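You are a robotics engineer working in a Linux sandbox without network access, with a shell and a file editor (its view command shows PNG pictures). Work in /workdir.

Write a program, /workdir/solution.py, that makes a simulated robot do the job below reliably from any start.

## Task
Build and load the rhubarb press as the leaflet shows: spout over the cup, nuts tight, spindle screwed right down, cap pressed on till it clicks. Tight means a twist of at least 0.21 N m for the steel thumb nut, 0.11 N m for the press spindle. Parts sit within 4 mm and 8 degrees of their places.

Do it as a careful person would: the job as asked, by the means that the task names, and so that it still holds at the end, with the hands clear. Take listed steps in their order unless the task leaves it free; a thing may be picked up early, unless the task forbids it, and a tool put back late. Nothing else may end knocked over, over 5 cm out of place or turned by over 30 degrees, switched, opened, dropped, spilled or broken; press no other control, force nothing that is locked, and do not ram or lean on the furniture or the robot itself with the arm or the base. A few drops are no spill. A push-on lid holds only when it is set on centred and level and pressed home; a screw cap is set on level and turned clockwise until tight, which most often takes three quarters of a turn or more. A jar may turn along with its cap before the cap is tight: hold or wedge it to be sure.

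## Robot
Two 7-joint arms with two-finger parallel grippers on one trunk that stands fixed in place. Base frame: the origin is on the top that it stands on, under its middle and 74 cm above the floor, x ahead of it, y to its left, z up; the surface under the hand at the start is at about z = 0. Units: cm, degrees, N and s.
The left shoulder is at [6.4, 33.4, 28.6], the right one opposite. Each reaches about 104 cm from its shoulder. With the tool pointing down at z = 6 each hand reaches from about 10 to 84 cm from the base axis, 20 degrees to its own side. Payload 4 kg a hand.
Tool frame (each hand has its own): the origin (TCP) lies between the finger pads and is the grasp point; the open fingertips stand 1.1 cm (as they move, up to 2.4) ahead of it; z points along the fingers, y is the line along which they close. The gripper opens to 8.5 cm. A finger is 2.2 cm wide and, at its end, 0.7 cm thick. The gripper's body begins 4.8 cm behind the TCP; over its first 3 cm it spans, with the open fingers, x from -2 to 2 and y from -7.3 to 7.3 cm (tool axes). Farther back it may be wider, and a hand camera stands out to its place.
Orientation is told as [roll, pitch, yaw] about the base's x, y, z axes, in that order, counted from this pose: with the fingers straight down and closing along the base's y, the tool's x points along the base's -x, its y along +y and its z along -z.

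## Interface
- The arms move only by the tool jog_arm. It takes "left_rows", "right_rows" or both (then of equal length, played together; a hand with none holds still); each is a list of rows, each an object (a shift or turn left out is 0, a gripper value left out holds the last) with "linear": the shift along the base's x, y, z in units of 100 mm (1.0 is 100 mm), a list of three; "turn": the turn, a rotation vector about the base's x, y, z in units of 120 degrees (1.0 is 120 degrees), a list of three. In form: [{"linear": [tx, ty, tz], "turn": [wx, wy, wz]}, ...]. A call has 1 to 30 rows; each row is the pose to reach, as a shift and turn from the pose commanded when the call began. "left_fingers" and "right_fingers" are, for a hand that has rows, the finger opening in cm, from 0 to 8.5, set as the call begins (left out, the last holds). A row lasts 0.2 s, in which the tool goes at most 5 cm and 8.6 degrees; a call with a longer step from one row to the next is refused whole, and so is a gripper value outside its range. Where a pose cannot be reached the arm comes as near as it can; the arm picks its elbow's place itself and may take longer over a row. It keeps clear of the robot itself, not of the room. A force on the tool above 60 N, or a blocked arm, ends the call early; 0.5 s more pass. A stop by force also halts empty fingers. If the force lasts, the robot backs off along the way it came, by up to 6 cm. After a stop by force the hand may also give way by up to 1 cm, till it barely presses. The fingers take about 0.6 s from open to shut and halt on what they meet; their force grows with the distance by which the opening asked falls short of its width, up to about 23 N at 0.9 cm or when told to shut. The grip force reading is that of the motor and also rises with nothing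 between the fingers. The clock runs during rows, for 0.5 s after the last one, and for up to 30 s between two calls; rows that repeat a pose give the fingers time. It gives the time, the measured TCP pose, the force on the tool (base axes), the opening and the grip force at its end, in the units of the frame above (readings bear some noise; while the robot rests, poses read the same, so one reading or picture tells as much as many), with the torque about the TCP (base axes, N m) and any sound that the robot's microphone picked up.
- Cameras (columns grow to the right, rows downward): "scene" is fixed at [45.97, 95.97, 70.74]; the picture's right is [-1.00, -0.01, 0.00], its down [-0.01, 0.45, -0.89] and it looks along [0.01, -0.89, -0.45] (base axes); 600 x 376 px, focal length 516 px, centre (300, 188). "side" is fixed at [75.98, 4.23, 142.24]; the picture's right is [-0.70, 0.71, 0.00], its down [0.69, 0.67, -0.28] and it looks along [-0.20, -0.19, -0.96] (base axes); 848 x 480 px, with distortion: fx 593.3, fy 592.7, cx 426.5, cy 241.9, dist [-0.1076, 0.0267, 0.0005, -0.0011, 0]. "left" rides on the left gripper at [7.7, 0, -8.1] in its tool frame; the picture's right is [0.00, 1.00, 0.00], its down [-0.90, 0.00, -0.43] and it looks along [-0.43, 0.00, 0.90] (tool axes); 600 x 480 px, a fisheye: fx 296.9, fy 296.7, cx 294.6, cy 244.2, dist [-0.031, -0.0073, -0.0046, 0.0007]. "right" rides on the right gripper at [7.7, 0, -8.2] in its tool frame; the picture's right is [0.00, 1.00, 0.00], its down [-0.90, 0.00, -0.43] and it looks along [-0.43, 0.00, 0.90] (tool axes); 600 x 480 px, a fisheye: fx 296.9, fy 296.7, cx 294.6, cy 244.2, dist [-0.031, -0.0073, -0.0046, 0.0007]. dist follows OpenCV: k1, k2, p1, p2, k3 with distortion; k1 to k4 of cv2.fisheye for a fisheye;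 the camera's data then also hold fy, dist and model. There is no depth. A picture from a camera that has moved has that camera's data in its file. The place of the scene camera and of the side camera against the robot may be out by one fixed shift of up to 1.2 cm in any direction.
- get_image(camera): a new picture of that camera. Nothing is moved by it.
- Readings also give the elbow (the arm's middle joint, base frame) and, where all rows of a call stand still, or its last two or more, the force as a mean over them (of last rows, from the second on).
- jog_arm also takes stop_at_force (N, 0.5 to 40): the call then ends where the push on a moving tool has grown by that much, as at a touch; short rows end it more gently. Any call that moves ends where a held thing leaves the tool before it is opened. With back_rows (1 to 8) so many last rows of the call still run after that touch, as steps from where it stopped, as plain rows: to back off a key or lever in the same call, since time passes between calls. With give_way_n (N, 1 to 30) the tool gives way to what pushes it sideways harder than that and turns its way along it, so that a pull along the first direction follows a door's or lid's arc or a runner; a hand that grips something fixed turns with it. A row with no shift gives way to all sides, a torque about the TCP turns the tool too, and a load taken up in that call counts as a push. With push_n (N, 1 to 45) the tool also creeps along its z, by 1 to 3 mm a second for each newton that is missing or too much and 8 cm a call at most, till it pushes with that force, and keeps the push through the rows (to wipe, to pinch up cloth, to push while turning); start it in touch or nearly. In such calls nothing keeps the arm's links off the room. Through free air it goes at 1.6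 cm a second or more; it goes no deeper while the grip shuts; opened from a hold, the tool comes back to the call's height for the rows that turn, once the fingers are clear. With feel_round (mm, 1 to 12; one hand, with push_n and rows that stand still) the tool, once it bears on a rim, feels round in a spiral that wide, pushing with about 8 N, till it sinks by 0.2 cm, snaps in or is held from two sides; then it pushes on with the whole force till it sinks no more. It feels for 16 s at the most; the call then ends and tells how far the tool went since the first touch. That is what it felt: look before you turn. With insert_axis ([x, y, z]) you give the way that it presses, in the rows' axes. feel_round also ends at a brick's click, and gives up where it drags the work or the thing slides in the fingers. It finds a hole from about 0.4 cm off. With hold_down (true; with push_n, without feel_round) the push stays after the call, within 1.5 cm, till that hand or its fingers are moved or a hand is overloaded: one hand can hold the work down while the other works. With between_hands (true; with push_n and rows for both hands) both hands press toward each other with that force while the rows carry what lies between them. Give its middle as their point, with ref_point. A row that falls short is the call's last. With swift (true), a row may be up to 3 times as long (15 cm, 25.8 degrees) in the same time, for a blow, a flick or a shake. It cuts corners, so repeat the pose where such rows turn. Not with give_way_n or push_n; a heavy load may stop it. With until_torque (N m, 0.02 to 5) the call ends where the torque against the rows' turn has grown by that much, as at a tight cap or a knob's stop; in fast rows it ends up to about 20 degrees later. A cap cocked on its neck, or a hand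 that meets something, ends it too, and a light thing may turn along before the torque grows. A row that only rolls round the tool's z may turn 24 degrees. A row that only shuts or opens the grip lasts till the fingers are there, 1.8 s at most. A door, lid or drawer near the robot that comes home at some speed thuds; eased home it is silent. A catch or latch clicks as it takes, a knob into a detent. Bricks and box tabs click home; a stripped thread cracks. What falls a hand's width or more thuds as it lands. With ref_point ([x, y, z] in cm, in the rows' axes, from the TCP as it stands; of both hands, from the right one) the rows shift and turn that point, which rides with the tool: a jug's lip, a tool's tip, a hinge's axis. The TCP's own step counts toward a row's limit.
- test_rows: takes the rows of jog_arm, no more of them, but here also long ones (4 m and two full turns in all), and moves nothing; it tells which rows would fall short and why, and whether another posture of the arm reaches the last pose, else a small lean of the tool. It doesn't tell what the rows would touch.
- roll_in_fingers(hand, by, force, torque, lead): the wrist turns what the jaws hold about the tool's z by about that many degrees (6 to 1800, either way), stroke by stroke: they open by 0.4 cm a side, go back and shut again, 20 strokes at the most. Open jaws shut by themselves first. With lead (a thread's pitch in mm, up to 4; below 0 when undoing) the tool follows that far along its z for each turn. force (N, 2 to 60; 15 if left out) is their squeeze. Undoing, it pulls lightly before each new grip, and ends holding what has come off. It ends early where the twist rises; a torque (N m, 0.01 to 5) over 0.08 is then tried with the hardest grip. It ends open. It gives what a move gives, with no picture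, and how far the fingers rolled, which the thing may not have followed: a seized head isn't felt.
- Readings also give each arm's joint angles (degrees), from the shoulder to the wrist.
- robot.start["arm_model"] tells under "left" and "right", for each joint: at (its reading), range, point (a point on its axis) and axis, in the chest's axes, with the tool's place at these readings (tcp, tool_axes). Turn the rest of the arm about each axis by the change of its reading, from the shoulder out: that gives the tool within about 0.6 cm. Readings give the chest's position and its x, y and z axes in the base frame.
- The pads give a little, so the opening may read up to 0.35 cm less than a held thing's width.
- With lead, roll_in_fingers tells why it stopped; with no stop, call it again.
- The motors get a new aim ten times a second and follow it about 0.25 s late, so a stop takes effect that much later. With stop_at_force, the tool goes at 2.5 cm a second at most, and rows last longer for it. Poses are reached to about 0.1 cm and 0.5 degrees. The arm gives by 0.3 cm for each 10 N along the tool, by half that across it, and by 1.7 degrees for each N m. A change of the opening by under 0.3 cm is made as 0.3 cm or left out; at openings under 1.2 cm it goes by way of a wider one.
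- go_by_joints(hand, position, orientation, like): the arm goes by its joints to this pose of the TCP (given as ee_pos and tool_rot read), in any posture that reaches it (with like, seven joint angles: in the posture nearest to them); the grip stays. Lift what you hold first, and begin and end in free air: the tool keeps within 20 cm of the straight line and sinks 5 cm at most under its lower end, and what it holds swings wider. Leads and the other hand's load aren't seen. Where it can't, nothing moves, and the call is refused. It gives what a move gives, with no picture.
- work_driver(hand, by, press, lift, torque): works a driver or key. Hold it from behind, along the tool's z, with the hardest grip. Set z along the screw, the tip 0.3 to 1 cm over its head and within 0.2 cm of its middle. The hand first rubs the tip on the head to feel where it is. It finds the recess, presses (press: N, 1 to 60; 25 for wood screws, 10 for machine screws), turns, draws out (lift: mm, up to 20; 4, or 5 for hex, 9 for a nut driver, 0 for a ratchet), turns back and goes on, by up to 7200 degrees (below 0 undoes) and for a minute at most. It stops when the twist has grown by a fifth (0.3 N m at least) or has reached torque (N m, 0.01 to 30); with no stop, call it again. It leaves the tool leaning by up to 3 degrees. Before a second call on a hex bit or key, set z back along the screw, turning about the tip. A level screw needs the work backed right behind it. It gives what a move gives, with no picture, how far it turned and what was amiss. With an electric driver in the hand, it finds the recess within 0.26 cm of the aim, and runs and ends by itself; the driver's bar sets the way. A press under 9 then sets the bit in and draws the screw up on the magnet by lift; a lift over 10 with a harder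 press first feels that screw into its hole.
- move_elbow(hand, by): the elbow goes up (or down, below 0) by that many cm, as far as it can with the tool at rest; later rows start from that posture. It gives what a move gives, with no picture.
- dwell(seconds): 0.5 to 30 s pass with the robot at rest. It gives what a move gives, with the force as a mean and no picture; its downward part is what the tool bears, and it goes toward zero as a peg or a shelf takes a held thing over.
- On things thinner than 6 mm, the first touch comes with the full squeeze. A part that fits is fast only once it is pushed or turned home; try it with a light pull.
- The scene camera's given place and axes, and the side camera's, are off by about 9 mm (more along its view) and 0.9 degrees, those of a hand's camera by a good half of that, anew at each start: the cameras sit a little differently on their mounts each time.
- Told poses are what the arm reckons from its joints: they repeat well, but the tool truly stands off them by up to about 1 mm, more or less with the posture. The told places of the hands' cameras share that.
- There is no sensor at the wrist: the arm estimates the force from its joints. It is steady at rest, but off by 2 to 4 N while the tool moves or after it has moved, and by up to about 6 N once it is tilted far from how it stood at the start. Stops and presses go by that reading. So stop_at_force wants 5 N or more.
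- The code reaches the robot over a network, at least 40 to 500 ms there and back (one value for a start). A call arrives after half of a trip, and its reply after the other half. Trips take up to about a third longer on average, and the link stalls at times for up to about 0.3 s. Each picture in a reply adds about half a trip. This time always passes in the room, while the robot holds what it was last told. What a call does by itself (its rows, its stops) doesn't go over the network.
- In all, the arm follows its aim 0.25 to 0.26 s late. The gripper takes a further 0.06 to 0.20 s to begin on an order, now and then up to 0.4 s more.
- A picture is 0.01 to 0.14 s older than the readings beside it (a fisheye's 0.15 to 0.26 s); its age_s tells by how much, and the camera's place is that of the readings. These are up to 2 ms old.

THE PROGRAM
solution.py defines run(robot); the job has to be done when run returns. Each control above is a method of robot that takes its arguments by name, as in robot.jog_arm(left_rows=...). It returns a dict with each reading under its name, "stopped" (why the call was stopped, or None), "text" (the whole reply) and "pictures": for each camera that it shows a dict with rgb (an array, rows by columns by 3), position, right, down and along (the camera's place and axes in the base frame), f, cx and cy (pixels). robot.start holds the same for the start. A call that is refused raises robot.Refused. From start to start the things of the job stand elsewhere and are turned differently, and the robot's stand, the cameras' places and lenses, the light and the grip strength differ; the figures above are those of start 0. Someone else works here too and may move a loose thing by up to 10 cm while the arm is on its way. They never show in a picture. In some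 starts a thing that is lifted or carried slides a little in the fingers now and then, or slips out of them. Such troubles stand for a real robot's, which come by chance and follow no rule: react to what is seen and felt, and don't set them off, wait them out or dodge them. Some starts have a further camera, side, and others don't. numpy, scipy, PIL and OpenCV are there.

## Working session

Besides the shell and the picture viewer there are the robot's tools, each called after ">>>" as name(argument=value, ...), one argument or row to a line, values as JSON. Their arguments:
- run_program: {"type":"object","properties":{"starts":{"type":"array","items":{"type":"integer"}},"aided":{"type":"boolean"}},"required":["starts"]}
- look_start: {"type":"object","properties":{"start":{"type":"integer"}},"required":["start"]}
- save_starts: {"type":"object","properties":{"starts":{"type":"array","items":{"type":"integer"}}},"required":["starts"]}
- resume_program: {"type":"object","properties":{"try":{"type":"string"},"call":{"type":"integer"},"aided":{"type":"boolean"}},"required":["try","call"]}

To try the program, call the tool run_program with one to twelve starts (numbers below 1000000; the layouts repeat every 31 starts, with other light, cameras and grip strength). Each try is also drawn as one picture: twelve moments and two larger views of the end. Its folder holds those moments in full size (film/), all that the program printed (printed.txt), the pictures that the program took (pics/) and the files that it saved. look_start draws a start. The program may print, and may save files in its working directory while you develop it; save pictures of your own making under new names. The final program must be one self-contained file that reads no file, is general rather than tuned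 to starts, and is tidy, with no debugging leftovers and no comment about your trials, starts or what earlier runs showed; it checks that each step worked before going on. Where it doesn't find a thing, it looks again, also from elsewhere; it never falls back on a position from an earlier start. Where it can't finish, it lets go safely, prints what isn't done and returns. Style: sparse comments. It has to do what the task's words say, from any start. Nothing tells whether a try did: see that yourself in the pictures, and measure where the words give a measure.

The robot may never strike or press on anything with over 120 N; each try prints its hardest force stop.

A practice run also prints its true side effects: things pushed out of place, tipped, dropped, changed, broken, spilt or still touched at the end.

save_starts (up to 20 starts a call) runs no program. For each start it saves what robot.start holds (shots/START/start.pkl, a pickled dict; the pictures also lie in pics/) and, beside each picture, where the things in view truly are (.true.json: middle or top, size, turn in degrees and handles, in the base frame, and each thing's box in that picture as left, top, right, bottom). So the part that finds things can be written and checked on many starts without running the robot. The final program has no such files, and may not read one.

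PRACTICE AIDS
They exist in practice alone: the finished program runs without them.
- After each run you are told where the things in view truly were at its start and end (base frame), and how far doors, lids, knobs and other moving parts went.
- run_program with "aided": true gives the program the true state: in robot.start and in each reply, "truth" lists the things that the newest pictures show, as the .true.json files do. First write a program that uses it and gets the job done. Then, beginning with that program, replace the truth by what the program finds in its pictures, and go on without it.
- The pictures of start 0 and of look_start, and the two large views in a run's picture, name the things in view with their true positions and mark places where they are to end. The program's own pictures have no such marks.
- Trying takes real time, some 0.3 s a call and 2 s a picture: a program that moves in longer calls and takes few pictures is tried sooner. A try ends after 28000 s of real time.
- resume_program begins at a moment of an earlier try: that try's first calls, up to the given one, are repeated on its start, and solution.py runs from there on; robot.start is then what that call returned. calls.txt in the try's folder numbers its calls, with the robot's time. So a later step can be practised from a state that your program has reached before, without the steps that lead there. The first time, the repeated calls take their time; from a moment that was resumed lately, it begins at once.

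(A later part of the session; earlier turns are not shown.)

View /workdir/pics/m1.png

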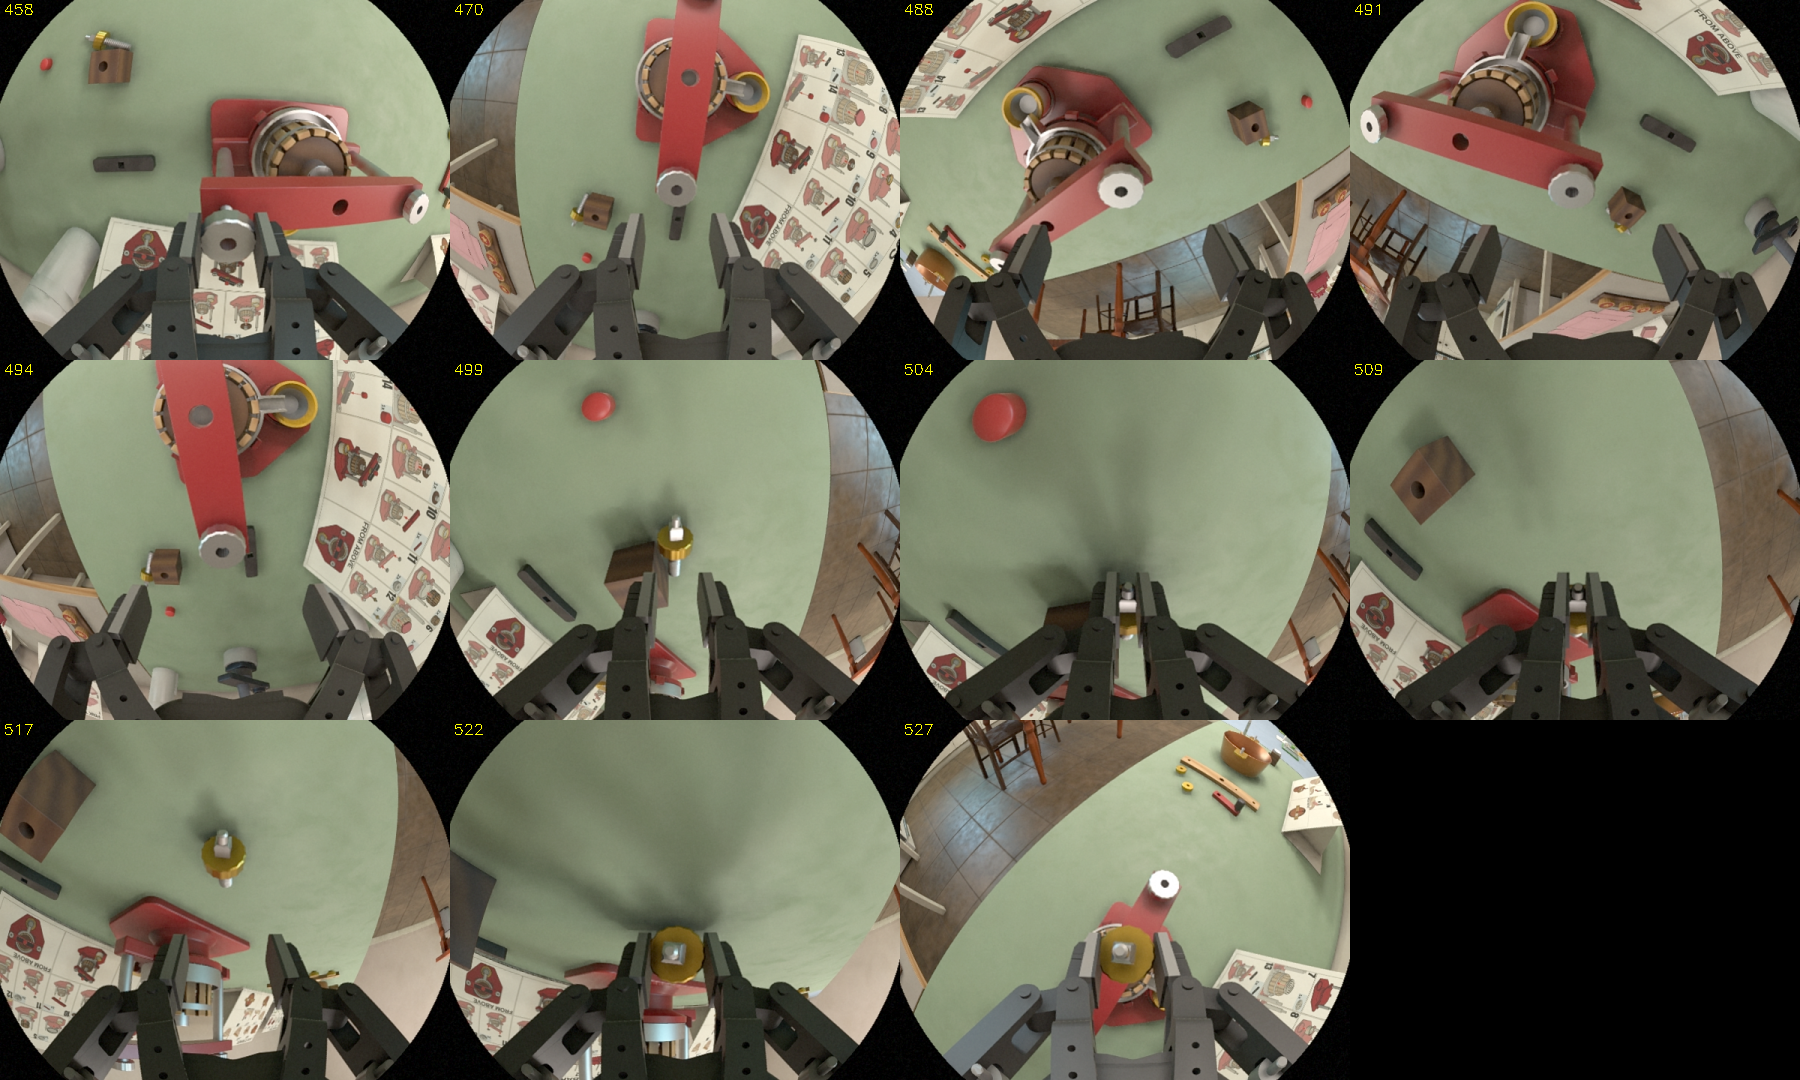

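```bash
cd /workdir; ls; ls src dev; wc -l src/*.py solution.py; cat src/k_move.py
```

```text
__pycache__
dev
pics
runs
shots
solution.py
src
src_035
start0
dev:
bags.py
base0.py
bias.py
brief.sh
build.sh
ct.npy
d2.py
drop.py
dry.py
dryall.sh
ex1.py
ex_base.py
ex_survey.py
final.py
fs.py
full.py
go.sh
held.py
insp.py
land.py
lib.py
lint.py
log.sh
m.py
meas.py
mont.py
mount0.npy
mount1.npy
near.py
p.py
pk.py
release.sh
replay.py
settle.py
sp.py
sub.py
surv.py
t1.py
tr.py
tum.py
tum2.py
why.py
z_dev.py

src:
a_geom.py
b_arm.py
c_view.py
d_shapes.py
e_fit.py
f_find.py
g_world.py
h_hand.py
i_plan.py
j_eye.py
k_move.py
l_job.py
   104 src/a_geom.py
    83 src/b_arm.py
    85 src/c_view.py
   246 src/d_shapes.py
    72 src/e_fit.py
   273 src/f_find.py
   175 src/g_world.py
   171 src/h_hand.py
   105 src/i_plan.py
   174 src/j_eye.py
   336 src/k_move.py
   299 src/l_job.py
  2116 solution.py
  4239 total
# ---------------------------------------------------------------- taking and setting down

@dataclasses.dataclass
class Place:
    """Where a thing is to rest, on the base or on the bench, and how it is to be brought there."""

    rest: object
    turns: object
    on_base: bool = True
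    rise: float = HOVER  # heights that it is carried in at, aimed from and let go from
    near: float = 1.5
    drop: float = 0.0
    plumb: float = 90  # greatest pitch of the grip
    roll: float = 0  # room that the wrist needs
    host: object = None  # the part that it goes on or into, with so much play, keyed to it or not
    play: float = 0.0
    keyed: bool = False
    rings: int = 1  # of taps that seek the way in
    leeway: float = 0.27

    def poses(self, world):
        """Poses to let go at."""
        pose = raised(world.poses["base"] @ self.rest if self.on_base else self.rest, self.drop)
        return np.array([frame(pose[:3, 3], rot("z", turn) @ pose[:3, :3]) for turn in self.turns])


def tumbled(name, pose):
    """Whether a thing has to be set upright before it is fitted."""
    return name != "spindle" and lean_of(pose) > 30


def next_tilt(kind, tilt):
    """The tilt that a fallen thing is given next on its way to upright."""
    return max(tilt - 100, *(lower for lower in TILTS[kind] if lower < tilt))


class Mover(Scout):
    """Picks things up and brings them to their places."""

    def __init__(self, robot):
        super().__init__(robot)
        self.setbacks, self.random = 0, np.random.default_rng(0)

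    def varied(self, cost):
        """Costs, the more shuffled the more often a step has gone wrong."""
        return cost + 12 * max(self.setbacks - 1, 0) * self.random.random(cost.shape)

    def rate(self, hand, name, hold, poses, place):
        """Grips for a thing, and for each of its poses and each grip a posture and the cost of going on to a place."""
        if tumbled(name, poses[0]) or tumbled(name, place.rest):
            choice = righting_grips(hold, lean_of(poses[0]), lean_of(place.rest))
        else:
            choice = lying_grips(hold) if on_its_side(poses[0]) else standing_grips(kind_of(name), hold, place.plumb)
        grips, prices = map(np.array, zip(*choice))
        q, cost = rate_grips(hand, name, poses, grips, HOVER, (hold.width, hold.wide))
        if np.isfinite(cost).any():
            cost += rate_grips(hand, name, place.poses(self.world), grips, place.rise, (hold.width, hold.parting))[1].min(0)
        return grips, q, cost + prices

    def rate_places(self, place):
        """For each way in which the load may lie at a place, a posture over it and its cost."""
        hand = self.hand
        rated = rate_grips(hand, hand.load, place.poses(self.world), inv(hand.seat)[None], place.rise, (hand.hold.width, hand.hold.parting), 0.35)
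        return [v[:, 0] for v in rated]

    def plan(self, name, hold, place):
        """The best way to take a thing that lets it be set at a place, as (cost, posture, its pose, grip), or None."""
        hand, pose = self.hand, self.world.poses[name]
        poses = turned(pose, [0] if on_its_side(pose) else hold.turns)
        grips, q, cost = self.rate(hand, name, hold, poses, place)
        cost = self.varied(cost + 0.08 * np.abs(q - hand.joints).max(2))
        best = zip(*np.unravel_index(np.argsort(cost, axis=None), cost.shape))
        return next(hand.reachable([(cost[i, j], q[i, j], poses[i], grips[j]) for i, j in best if np.isfinite(cost[i, j])], hold.wide), None)

    def take(self, name, hold, way, chances=0):
        """Grips a thing and lifts it, for so many tries at fitting it."""
        world, hand = self.world, self.hand
        _, q, world.poses[name], grip = way
        hand.fingers(hold.wide)
        if not hand.travel(q, raised(world.poses[name] @ grip, HOVER)):
            raise Trouble(f"no way leads to the {name}")
        self.review(name, hand.look())
        tool = world.poses[name] @ grip
        hand.shift(raised(tool, HOVER))
        if hand.slide(tool, stop_at_force=9):
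            raise Trouble(f"the fingers met something on the way down to the {name}")
        hand.fingers(0)
        note("gripped", name, hand.gap, hand.force)
        if not hold.width - min(0.6 * hold.width, 0.4) < hand.gap < hold.width + 0.6:
            hand.fingers(hold.wide)
            raise Trouble(f"the fingers got no proper hold of the {name}")
        hand.load, hand.hold, hand.held, hand.chances = name, hold, hand.gap, chances
        hand.seat = inv(hand.pose) @ world.poses.pop(name)
        self.see_load(hand.look(), resting=True)
        above = hand.aim[2, 3] + HOVER
        if kind_of(name) in TILTS:
            self.leave_edge()
        hand.slide(raised(hand.aim, above - hand.aim[2, 3]))

    def leave_edge(self):
        """Draws a load that could roll off the bench away from the edge, as far as there is room, while it is still low."""
        world, hand = self.world, self.hand
        balls, low, here = hand.balls(), raised(hand.aim, 1.5), middle_of(hand.load, hand.aim @ hand.seat)
        shifts = np.vstack([ring(r, 0, 18) for r in (4, 7, 10, 13)])
        gains = np.minimum(depth_within(world.edges, here + shifts), 18) - depth_within(world.edges, here) - 0.2 * np.linalg.norm(shifts, axis=1)
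        for shift in shifts[np.argsort(-gains)[:np.sum(gains > 2)]]:
            path = np.array([shifted(low, t * shift) for t in np.linspace(0, 1, 14)] + [shifted(low, shift + UP * dz) for dz in (2, 4, 6)])
            room = world.clearance(carry(path, balls[:, :3]), balls[:, 3], sunk=9)
            if room.min() > np.clip(room[0] - 0.1, 0.3, 1.5) and room[13:].min() > 3:
                q, reached = hand.arm.refine(np.tile(hand.joints, (len(path), 1)), path)
                if reached.all() and hand.arm.slack(q).min() > 0.6 and link_clearance(hand.arm, world, q, balls).min() > 1.5:
                    note("inland", hand.load, depth_within(world.edges, here), depth_within(world.edges, here + shift))
                    hand.jog(path[:14])
                    return

    def review(self, name, view):
        """Makes sure that a thing, and those around it, still stand where they were."""
        world = self.world
        before = dict(world.poses)
        around = [other for other, pose in before.items() if other not in (name, "leaflet", *world.built) and apart(pose, view.tool) < 16]
        doubtful = [] if self.check(name, [view], 0.4) else [name]
        doubtful += [other for other in around if self.check(other, [view], 0.3) is False]
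        aim, moved = self.hand.aim, False
        self.doubts.update(doubtful)
        for other in doubtful:
            self.search(other, before[other], [view])
            if apart(world.poses[other], before[other]) > 0.8:
                self.doubts[other], moved = 0, True
        if moved or name in doubtful or self.hand.aim is not aim:
            raise Trouble("not where they were: " + ", ".join(doubtful))

    def see_load(self, view, resting=False):
        """Whether the held thing is seen, and so how it sits in the fingers; once lifted, it may have slid down in them."""
        hand, seat = self.hand, self.hand.seat
        eye, hidden = inv(view.pose) @ view.tool, functools.partial(self.world.hidden, skip=[hand.load])
        fall = frame(UP * (tip_lead(view.gap) - 0.7), rot("y", math.degrees(math.atan2(-view.tool[2, 0], -view.tool[2, 2]))))

        def fit(spread, guess=None):
            sight = Sight(view, SHAPES[kind_of(hand.load)], lambda x: eye @ fall @ twist(x) @ inv(fall) @ seat, hidden)
            return Fit([sight], spread, (5, 3, 2, 1.5), guess)

        def likeliest(spread, across, down, pivots):
            fits = [fit(spread, [x, 0, z, 0, pivot, 0]) for x in across for z in down for pivot in pivots]
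            return max(fits, key=lambda f: f.support - 0.04 * np.linalg.norm(f.x[:3]) - 0.2 * abs(f.x[4]))

        if resting:
            best = likeliest([0.2, 0.1, 0.03, 0.003, 0.003, 0.02 * (len(LOOKS[kind_of(hand.load)][0]) > 1)], (0, -0.15, 0.15, -0.3, 0.3), [0], [0])
            note("seat", hand.load, best.support, best.x, dev=(view, best))
        else:
            overlap = tip_lead(view.gap) - apply(seat, SHAPES[kind_of(hand.load)].cloud)[:, 2].min()
            best = likeliest([0.02, 0.05, 0.3, 0.004, 0.005, 0.004], [0], np.arange(-0.5, np.clip(overlap, 1, 3), 0.25), [0])
            free = likeliest([0.3, 0.05, 0.3, 0.01, 0.05, 0.01], (0, -0.3, 0.3), (best.x[2],), (0, -0.12, 0.12, -0.27, 0.27))
            note("load", hand.load, best.support, best.x[2], free.support, free.support > 1.3 * best.support and free.x, dev=(view, best))
            best = free if free.support > 1.3 * best.support else best
        if best.support > 0.25:
            hand.seat = fall @ twist(best.x) @ inv(fall) @ seat
        return best.support > 0.25

    def see_base(self, view):
        """Pose of the base as this very posture of the arm reckons it."""
        world = self.world
        pose = world.poses["base"]
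        sight = Sight(view, SHAPES["base"], lambda x: inv(view.pose) @ pose @ twist(x), functools.partial(world.hidden, skip=["base"]))
        fit = Fit([sight], [0.5, 0.5, 0.03, 0.0005, 0.0005, 0.05], (8, 5, 3, 2, 1.5))
        note("anchor", fit.support, sight.share, fit.x, dev=(view, fit))
        if sight.share < 0.12:
            return pose
        if fit.support < 0.4:
            self.astray["base"] = pose
            raise Trouble("the base is not where it was")
        seen = pose @ twist(fit.x)
        world.put("base", flat(*seen[:2, 3], 0, yaw_of(seen)))
        return seen

    def bring(self, place):
        """Holds the load just over its place; gives the pose that it is to be let go at."""
        world, hand, name = self.world, self.hand, self.hand.load
        poses, grip = place.poses(world), inv(hand.seat)
        q, cost = self.rate_places(place)
        cost = self.varied(cost + 0.08 * np.abs(q - hand.joints).max(1) + hand.arm.cramped(q, place.roll))
        i = next((i for i in np.argsort(cost)[:8] if np.isfinite(cost[i]) and hand.travel(q[i], raised(poses[i] @ grip, place.rise))), None)
        if i is None:
            raise Trouble(f"no way leads to the {name}'s place")
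        if not place.on_base:
            self.see_load(hand.look())
            return poses[i]
        relative = inv(world.poses["base"]) @ poses[i]

        def sighted():
            view = hand.look()
            if not self.see_load(view):
                raise Trouble(f"the {name} is not seen in the fingers")
            return view

        pose = self.see_base(sighted()) @ relative
        over = raised(pose @ inv(hand.seat), place.near)
        hand.shift(raised(over, hand.aim[2, 3] - over[2, 3]))
        if over[2, 3] < hand.aim[2, 3] - 4 and hand.slide(raised(over, 3)) or hand.slide(over, stop_at_force=10):
            raise Trouble(f"the {name} met something on its way down")
        sighted()
        hand.shift(raised(pose @ inv(hand.seat), place.near))
        return pose

    def height(self, pose):
        return (self.hand.pose @ self.hand.seat)[2, 3] - pose[2, 3]

    def lower(self, pose):
        """Lowers the load till it bears on something; tells how high over the pose it then is."""
        hand, above = self.hand, self.height(pose)
        if above <= 0.8 or not hand.slide(raised(hand.aim, 0.6 - above), 0.25, stop_at_force=8):
            hand.slide(raised(hand.aim, -min(above, 0.6) - 0.45), 0.1, stop_at_force=5)
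        note("lowered", self.height(pose), hand.force)
        return self.height(pose)

    def settle(self, pose, place):
        """Brings the load home from just over its place; where it stands up, taps round about."""
        hand, over = self.hand, self.hand.aim
        for offset in np.vstack([ring(0.2 * k, 0, max(6 * k, 1)) for k in range(place.rings + 1)]):
            if offset.any():
                hand.slide(raised(hand.aim, over[2, 3] - hand.aim[2, 3]), 0.5)
                hand.shift(shifted(over, offset))
            if self.lower(pose) < 0.4:
                break
            hand.press(8)
            for wiggle in (6, -12) if place.keyed else ():
                if self.height(pose) > 0.4:
                    hand.turn_about(pose[:3, 3], wiggle, 5)
            if self.lower(pose) < 0.4:
                break
        if not -0.35 < self.height(pose) < 0.4:
            raise Trouble(f"the {hand.load} ends {self.height(pose):+.1f} cm off its height")

    def release(self, pose, rise=HOVER):
        """Lets the load go, to rest at a pose, and draws back."""
        hand, name = self.hand, self.hand.load
        hand.load = None
        hand.fingers(hand.hold.parting)
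        self.world.poses[name] = pose
        hand.slide(raised(hand.aim, rise))

    def set_down(self, place):
        hand = self.hand
        pose = self.bring(place)
        if not place.on_base:
            self.lower(raised(pose, -place.drop))
        elif place.drop:  # the fingers don't fit into the basket: they stop just over its rim
            tips = apply(hand.aim, finger_shape(round(hand.gap, 2)).cloud)[:, 2].min()
            if hand.slide(raised(hand.aim, RIM_Z + 0.25 - tips), 0.25, stop_at_force=6):
                raise Trouble(f"the {hand.load} met the basket")
        else:
            self.settle(pose, place)
            if hand.load == "spindle" and not (self.see_load(hand.look()) and lean_of(hand.pose @ hand.seat) < 12):
                raise Trouble("the spindle has turned in the fingers")
        self.release(raised(pose, -place.drop))

    def free_spots(self, name, near):
        """Free spots of the bench within easy reach, the best first."""
        world, reach = self.world, SHAPES[kind_of(name)].reach
        spots = world.free[:, :3]
        room = np.minimum(world.free[:, 3], world.clearance(spots[:, None] + 0.7 * UP, np.zeros(1), sunk=99, most=16))
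        cost = 4 * np.maximum(reach + 5 - room, 0) + 0.05 * distances(spots, [near])[:, 0] + 0.5 * np.maximum(25 - spots[:, 0], 0)
        for hand in (self.main, self.hand):
            cost += np.maximum(np.abs(distances(spots, [hand.arm.shoulder])[:, 0] - 48) - 12, 0)
        cost = np.where(room < reach + 1, np.inf, self.varied(4 * cost))
        while np.isfinite(cost.min(initial=np.inf)):
            spot = spots[cost.argmin()]
            cost[distances(spots, [spot])[:, 0] < 8] = np.inf
            yield spot

    def stages(self, name, place=None):
        """Places on the bench, from which the main hand can take a thing on to a place if one is given.

        A fallen thing is to lie there one tilt nearer to upright, or failing that as it does now."""
        world, kind = self.world, kind_of(name)
        at = self.hand.pose @ self.hand.seat if self.hand.load else world.poses[name]
        tilts = [min(TILTS.get(kind, [0]), key=lambda tilt: abs(tilt - lean_of(at)))]
        if tumbled(name, at) and not self.hand.load:
            tilts.insert(0, next_tilt(kind, tilts[0]))
        for tilt in tilts:
            rest = LYING if kind == "spindle" else resting(kind, tilt)
            for spot in itertools.islice(self.free_spots(name, at[:3, 3]), 8):
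                stage = Place(flat(*spot) @ rest, ROUND, on_base=False)
                if place is not None:
                    goal = Place(flat(*spot) @ resting(kind, next_tilt(kind, tilt)), ROUND, on_base=False) if tumbled(name, rest) else place
                    onward = self.rate(self.main, name, HOLDS[kind], stage.poses(world), goal)[2].min(1)
                    stage.turns = np.array(ROUND)[onward < min(onward.min() + 20, 200)]
                if len(stage.turns):
                    yield stage

    def put_aside(self, onward=None):
        """Sets the load down on a free place of the bench."""
        name = self.hand.load
        for drop, place in ((0, onward), (0.6, onward), (0.6, None), (1.5, None)):
            for stage in self.stages(name, place):
                stage.drop = drop
                if np.isfinite(self.rate_places(stage)[1]).any():
                    return self.set_down(stage)
        raise Trouble(f"there is no room to put the {name} down")

    def restage(self, hand, name, onward=None):
        """Whether a hand could move a thing to a free place of the bench."""
        world = self.world
        self.use(hand)
        if not hand.calibrated:
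            self.calibrate(self.look_round(world.poses["base"][:3, 3], 3) or [hand.look()])
        holds = [HOLDS[kind_of(name)], *(SPARE_HOLDS if name == "spindle" and on_its_side(world.poses[name]) else ())]
        for stage in self.stages(name, onward):
            hold, way = min(((hold, self.plan(name, hold, stage)) for hold in holds), key=lambda pair: pair[1][0] if pair[1] else np.inf)
            if way:
                note("stage", hand.side, name, hold.height, stage.rest[:2, 3], way[0], lean_of(way[2] @ way[3] @ frame(axes=DOWN)))
                self.take(name, hold, way)
                self.set_down(stage)
                return True
        return False

    def fetch(self, name, place):
        """Gets a thing into the main hand so that it can go to its place, by way of the bench if need be."""
        world, hold = self.world, HOLDS[kind_of(name)]
        held = self.hand.load
        if held is not None:
            self.put_aside(place if held == name else None)
            self.search(held, world.poses[held])
        hands = sorted(self.hands, key=lambda hand: hand is not self.main)
        for _ in range(5):
            self.use(self.main)
            way = None if tumbled(name, world.poses[name]) else self.plan(name, hold, place)
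            note("ways", name, way and (round(way[0]), round(lean_of(way[2] @ way[3] @ frame(axes=DOWN)))))
            if way:
                return self.take(name, hold, way, 1 if name == "spindle" else 2)
            loose = [other for other in world.poses if kind_of(other) in HOLDS and other not in (name, *world.built)]
            rim = footprint(name, world.poses[name])[:, 0]
            gaps = {other: distances(rim, apply(world.poses[other], SHAPES[kind_of(other)].cloud)).min() for other in loose}
            moves = [(name, place)] + [(other, None) for other in sorted(loose, key=gaps.get) if gaps[other] < 8]
            if not any(self.restage(hand, *move) for move in moves for hand in hands):
                break
        raise Trouble(f"no hand can get hold of the {name}")
```

```bash
cd /workdir; cat src/l_job.py
```

```text
# ---------------------------------------------------------------- the press

def on_base(x, y, z, turns=ROUND, top=20.5, **options):
    return Place(flat(x, y, z), turns, rise=max(top - z - options.get("drop", 0), 4), **options)


# In the leaflet's order; nuts, spindle and cap are placed where their threads or snap begin.
PLACES = {
    "cup": on_base(0, CUP_Y, 1.0),
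    "strainer": on_base(0, CUP_Y, 2.8, near=2.4, host="cup"),
    "pan": on_base(0, 0, BED_Z, [0], near=2.0),
    "basket": on_base(0, 0, FLOOR_Z, HOLDS["basket"].turns, near=3.0, leeway=0.2),
    "bag1": on_base(0, 0, FLOOR_Z, QUARTERS, drop=6.0),
    "disc": on_base(0, 0, FLOOR_Z + 1.8, drop=4.3),
    "bag2": on_base(0, 0, FLOOR_Z + 2.7, QUARTERS, drop=3.3),
    "plate": on_base(0, 0, FLOOR_Z + 4.5, near=2.2, host="basket", play=0.1),
    "beam": on_base(0, 0, SHOULDER_Z, [0, 180], near=3.3, plumb=32),
    "nut1": on_base(POST_X, 0, STUD_Z, near=1.0, plumb=0, roll=110),
    "nut2": on_base(-POST_X, 0, STUD_Z, near=1.0, plumb=0, roll=110),
    "spindle": on_base(0, 0, BEAM_Z - 3.1, top=21.5, near=4.0, host="beam", rings=2),
    "handle": on_base(0, 0, BEAM_Z + 1.4, QUARTERS, top=24.5, near=3.0, plumb=20, roll=30, host="beam", keyed=True),
    "cap": on_base(0, 0, BEAM_Z + 2.85, top=24.5, near=1.6, plumb=20, host="beam"),
}

# How far a part screws down, its lead in mm, the twist to give it, and the fingertips' height over its foot.
THREADS = {"nut": (0.75, 1.25, 0.3, 0.5), "spindle": (1.0, 1.75, 0.18, 4.4)}

TRIES = 18


class Job(Mover):
    """The steps of the leaflet."""

    def come_down(self, name, height, gap, roll=0):
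        """Hovers upright over a built part; gives the tool pose that has the fingertips at a height over its foot."""
        world, hand = self.world, self.hand
        pose, rise = world.poses[name], max(24.5 - world.poses[name][2, 3] - height, 5)
        tools = np.array([tool_frame(pose[:3, 3] + UP * (height + tip_lead(gap)), yaw) for yaw in ROUND])
        balls = hand_balls(gap)
        room = np.min([world.clearance(carry(tools, balls[:, :3]) + UP * dz, balls[:, 3], [name]) for dz in range(0, 12, 2)], 0)
        hand.fingers(gap)
        i = hand.visit([raised(tool, rise) for tool in tools], np.where(room > 0.05, 30 * np.maximum(1 - room, 0), np.inf), roll)
        if i is None:
            raise Trouble(f"the hand does not get over the {name}")
        relative = inv(world.poses["base"]) @ tools[i]
        tool = self.see_base(hand.look()) @ relative
        hand.shift(raised(tool, rise))
        return tool

    def inspect(self, name):
        """Whether a look from above finds a part on the press; notes where it lies."""
        hand, pose = self.hand, self.world.poses[name]
        ways = [(tool_frame((0, 0, 0), yaw, pitch), z) for yaw in ROUND for pitch in (0, 15) for z in (33, 37)]
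        tools = [shifted(T, np.r_[pose[:2, 3], z] - (T @ hand.camera @ hand.mount)[:3, 3]) for T, z in ways]
        if hand.visit(tools, np.array([z for _, z in ways])) is None:
            raise Trouble(f"no view of the {name} is to be had")
        return self.seen_from_above(name, hand.look())

    def seen_from_above(self, name, view):
        self.see_base(view)
        world, kind, pose = self.world, kind_of(name), self.world.poses[name]

        def likeliest(starts):
            return max((fit_resting(world, name, start, [view], (5, 3, 2, 1.5)) for start in starts), key=lambda f: f[1].support)

        offsets = np.linspace(-0.9, 0.9, 7)
        seen, fit = likeliest(shifted(pose, offset) for offset in spots(offsets, offsets, [0]))
        if len(LOOKS[kind][0]) > 1:
            seen, fit = likeliest(turned(seen, range(-12, 13, 3)))
        tone, patch = LOOKS[kind][1][0]
        share = 1 if kind == "spindle" else tone_share(world, [view], name, apply(seen, patch), tone)
        note("inspect", name, fit.support, share, (inv(world.poses["base"]) @ seen)[:2, 3], wrap(yaw_of(seen) - yaw_of(pose)), dev=(view, fit))
        if fit.support < 0.3 or share < 0.15:
            return False
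        world.poses[name] = seen
        return True

    def place_of(self, name):
        """A part's place, given how the parts before it have come to lie."""
        place, back = copy.copy(PLACES[name]), inv(self.world.poses["base"])
        if place.host:
            off = (back @ self.world.poses[place.host] - place.rest)[:3, 3] * [1, 1, 0]
            place.rest = shifted(place.rest, unit(off) * max(np.linalg.norm(off) - place.play, 0))
        if place.keyed:
            place.turns = yaw_of(back @ self.world.poses["spindle"]) + np.array(QUARTERS)
        return place

    def misfit(self, name):
        """The shift and the turn that would put a part right."""
        pose, goals = self.world.poses[name], self.place_of(name).poses(self.world)
        turn = min((wrap(yaw_of(goal) - yaw_of(pose)) for goal in goals), key=abs)
        return (self.world.poses["base"] @ PLACES[name].rest - pose)[:3, 3] * [1, 1, 0], turn if len(goals) <= 4 else 0.0

    def fits(self, name):
        shift, turn = self.misfit(name)
        return np.linalg.norm(shift) < PLACES[name].leeway and abs(turn) < 5

    def nudge(self, name):
        """Drags what lies in the basket to its middle with the shut fingertips."""
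        world, hand = self.world, self.hand
        (shift, turn), pose = self.misfit(name), world.poses[name]
        tool = self.come_down(name, SHAPES[kind_of(name)].cloud[:, 2].max(), 0.0, 30)
        if hand.slide(raised(tool, 0.5), stop_at_force=10):
            raise Trouble(f"the fingers met something on the way down to the {name}")
        hand.slide(raised(tool, -0.4), 0.1, stop_at_force=5)
        hand.slide(frame(hand.aim[:3, 3] + shift, rot("z", turn) @ hand.aim[:3, :3]), 0.1, push_n=6, insert_axis=[0, 0, -1])
        hand.slide(raised(hand.aim, RIM_Z + 9 - hand.aim[2, 3]))
        world.poses[name] = frame(pose[:3, 3] + shift, rot("z", turn) @ pose[:3, :3])

    def start_nut(self, place):
        """Turns the held nut onto its stud till a light pull no longer lifts it."""
        hand, name = self.hand, self.hand.load
        pose = self.bring(place)
        if abs(self.lower(pose)) > 0.3:
            raise Trouble(f"the {name} does not meet its stud")
        hand.turn_about(pose[:3, 3], -80, 4)
        resting = hand.aim
        if not hand.slide(raised(resting, 0.8), 0.1, stop_at_force=7):
            raise Trouble(f"the thread of the {name} has not caught")
        hand.slide(resting, 0.1)
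        self.release(raised(pose, -0.05), 5)

    def screw(self, name):
        """Screws a part down till it is tight, and a second try turns it no farther."""
        world, hand, kind = self.world, self.hand, kind_of(name)
        travel, lead, torque, tips = THREADS[kind]
        home = PLACES[name].rest[2, 3] - travel
        tool = self.come_down(name, tips, HOLDS[kind].parting, 110)
        if hand.slide(tool, stop_at_force=9):
            raise Trouble(f"the fingers met something on the way down to the {name}")
        for _ in range(10):
            stopped = hand.order("roll_in_fingers", hand=hand.side, by=720, lead=lead, torque=torque) or ""
            hand.aim, rolled = hand.pose, hand.reply["fingers rolled"]
            if "nothing" in stopped:
                raise Trouble(f"the fingers find no {name} to turn")
            sunk = min(rolled / 3600 * lead, world.poses[name][2, 3] - home)
            world.poses[name], tool = raised(world.poses[name], -sunk), raised(tool, -sunk)
            note("rolled", rolled, stopped, world.poses[name][2, 3] - home, hand.pose[2, 3] - tool[2, 3], hand.joints[6])
            hand.slide(frame(tool[:3, 3], hand.aim[:3, :3]))
            if "torque asked" in stopped and rolled < 45:
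                break
        else:
            raise Trouble(f"the {name} does not get tight")
        hand.slide(raised(hand.aim, HOVER))
        if self.measure(name)[2, 3] > home + 0.25:
            raise Trouble(f"the {name} is not right down")
        world.poses[name][2, 3] = home

    def measure(self, name):
        """The pose of a part on top of the press, from close views that slant in from three sides."""
        hand, views, yaws = self.hand, [], []
        top = apply(self.world.poses[name], UP * SHAPES[kind_of(name)].cloud[:, 2].max()) - UP
        hand.fingers(8.5)
        for _ in range(3):
            ways = [(yaw, pitch, far) for yaw in ROUND for pitch in (-10, 0) for far in (15, 18) if all(abs(wrap(yaw - y)) >= 60 for y in yaws)]
            i = hand.visit([hand.looking(top, *way) for way in ways], np.array([pitch + 4 * far for _, pitch, far in ways]))
            if i is not None:
                yaws.append(ways[i][0])
                views.append(hand.look())
        if len(views) < 2:
            raise Trouble(f"no close views of the {name} are to be had")
        return self.seen_close(name, views)

    def seen_close(self, name, views):
        world, fits = self.world, []
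        pose, shape = world.poses[name], SHAPES["square" if name == "spindle" else kind_of(name)]
        for dz, turn in itertools.product((-0.4, 0, 0.4, 0.8), range(0, 90, 15) if name == "spindle" else [0]):
            start = pose @ flat(0, 0, dz, turn)
            sights = [Sight(view, shape, lambda x, view=view, i=i, start=start: inv(view.pose) @ shifted(start @ twist(x), x[6 + 3 * i:9 + 3 * i]),
                            functools.partial(world.hidden, skip=[name])) for i, view in enumerate(views)]
            fit = Fit(sights, [0.2, 0.2, 0.5, 0, 0, 0.15 * (name in ("spindle", "handle"))] + [0.04] * 3 * len(views), (6, 4, 3, 2, 1.5))
            fits.append((fit.support, start @ twist(fit.x), fit))
        support, seen, fit = max(fits, key=lambda f: f[0])
        note("measure", name, support, (inv(world.poses["base"]) @ seen)[:3, 3], yaw_of(inv(world.poses["base"]) @ seen), dev=(views[0], fit))
        if support < 0.3:
            self.give_up_for_lost(name)
        world.poses[name] = seen
        return seen

    def press_cap(self, place):
        """Sets the held cap on the pin and pushes till it clicks."""
        hand = self.hand
        pose = self.bring(place)
        hand.sounds = ""
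        self.settle(pose, place)
        for force in (16, 22, 32):
            hand.press(force)
            if "snap" in hand.sounds or "click" in hand.sounds:
                return self.release(raised(pose, -0.15), 5)
        raise Trouble("the cap does not click")

    def put_on(self, name):
        hand, place = self.hand, self.place_of(name)
        if hand.load != name and name not in self.world.poses:
            self.search(name, self.world.poses["base"])
        if hand.load != name or hand.chances <= 0:
            self.fetch(name, place)
        {"nut": self.start_nut, "cap": self.press_cap}.get(kind_of(name), self.set_down)(place)
        self.world.built.append(name)

    def give_up_for_lost(self, name):
        self.world.built.remove(name)
        self.astray[name] = self.world.poses.pop(name)
        raise Trouble(f"the {name} is not on the press")

    def finish(self, name):
        """Does what is left to do for a part that is on the press, and checks it."""
        world, kind = self.world, kind_of(name)
        if kind in THREADS:
            return self.screw(name)
        if kind in ("handle", "cap"):
            if self.measure(name)[2, 3] > PLACES[name].rest[2, 3] + 0.25 or not self.fits(name):
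                world.built.remove(name)
                raise Trouble(f"the {name} does not sit right")
            world.poses[name][2, 3] = PLACES[name].rest[2, 3]
            return
        for nudges_left in range(3, -1, -1):
            if not self.inspect(name):
                self.give_up_for_lost(name)
            if self.fits(name):
                return
            if not PLACES[name].drop:
                world.built.remove(name)
                raise Trouble(f"the {name} does not sit right")
            if nudges_left:
                self.nudge(name)
        print(f"the {name} lies a little off the basket's middle")

    def back_off(self):
        """Gets the hand clear after some trouble; shutting fingers may have caught an edge of what they lost."""
        hand = self.hand
        if hand.holding():
            hand.chances -= 1
        elif hand.load is not None:
            self.astray[hand.load], hand.load = hand.pose @ hand.seat, None
            hand.fingers(hand.gap + 0.8)
        if hand.aim[2, 3] < 27:
            hand.slide(raised(hand.aim, 4), 0.5, stop_at_force=12)

    def search(self, name, last, views=()):
        """A part that was last near its place is looked for there first; tells whether it lies there."""
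        world = self.world
        place = world.poses["base"] @ PLACES[name].rest if name in PLACES else None
        if place is not None and apart(last, place) < 5 and last[2, 3] > place[2, 3] - 1.5:
            world.poses[name] = flat(*place[:3, 3], yaw_of(last))
            if self.inspect(name):
                return True
            del world.poses[name]
        super().search(name, last, views)
        return False

    def recover(self):
        """Looks for whatever has gone astray."""
        self.back_off()
        for name, pose in sorted(self.astray.items(), key=lambda item: item[0] != "base"):
            if self.search(name, pose):
                self.world.built.append(name)
            del self.astray[name]

    def fit(self, name):
        """One step of the leaflet, tried anew where it goes wrong."""
        for self.setbacks in range(TRIES):
            try:
                if self.setbacks:
                    self.recover()
                if name not in self.world.built:
                    self.put_on(name)
                elif kind_of(name) in THREADS:
                    self.measure(name)
                return self.finish(name)
            except (Trouble, self.robot.Refused) as trouble:
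                print(f"{name}: {trouble}")
                note("TROUBLE", name, trouble)
        raise Trouble(f"the {name} could not be fitted")

    def withdraw(self):
        """Puts down whatever is still held and takes the hand away."""
        for _ in range(3):
            try:
                self.back_off()
                if self.hand.holding():
                    self.put_aside()
                return self.hand.park()
            except (Trouble, self.robot.Refused) as trouble:
                print(trouble)
                self.setbacks += 2


def run(robot):
    job, left = Job(robot), list(PLACES)
    try:
        job.survey()
        while left:
            job.fit(left[0])
            left.pop(0)
    except Exception as trouble:  # whatever went wrong, the hand still has to let go and get clear
        print(trouble)
    job.withdraw()
    print("not done: " + ", ".join(left) if left else "the press is built and loaded")
```

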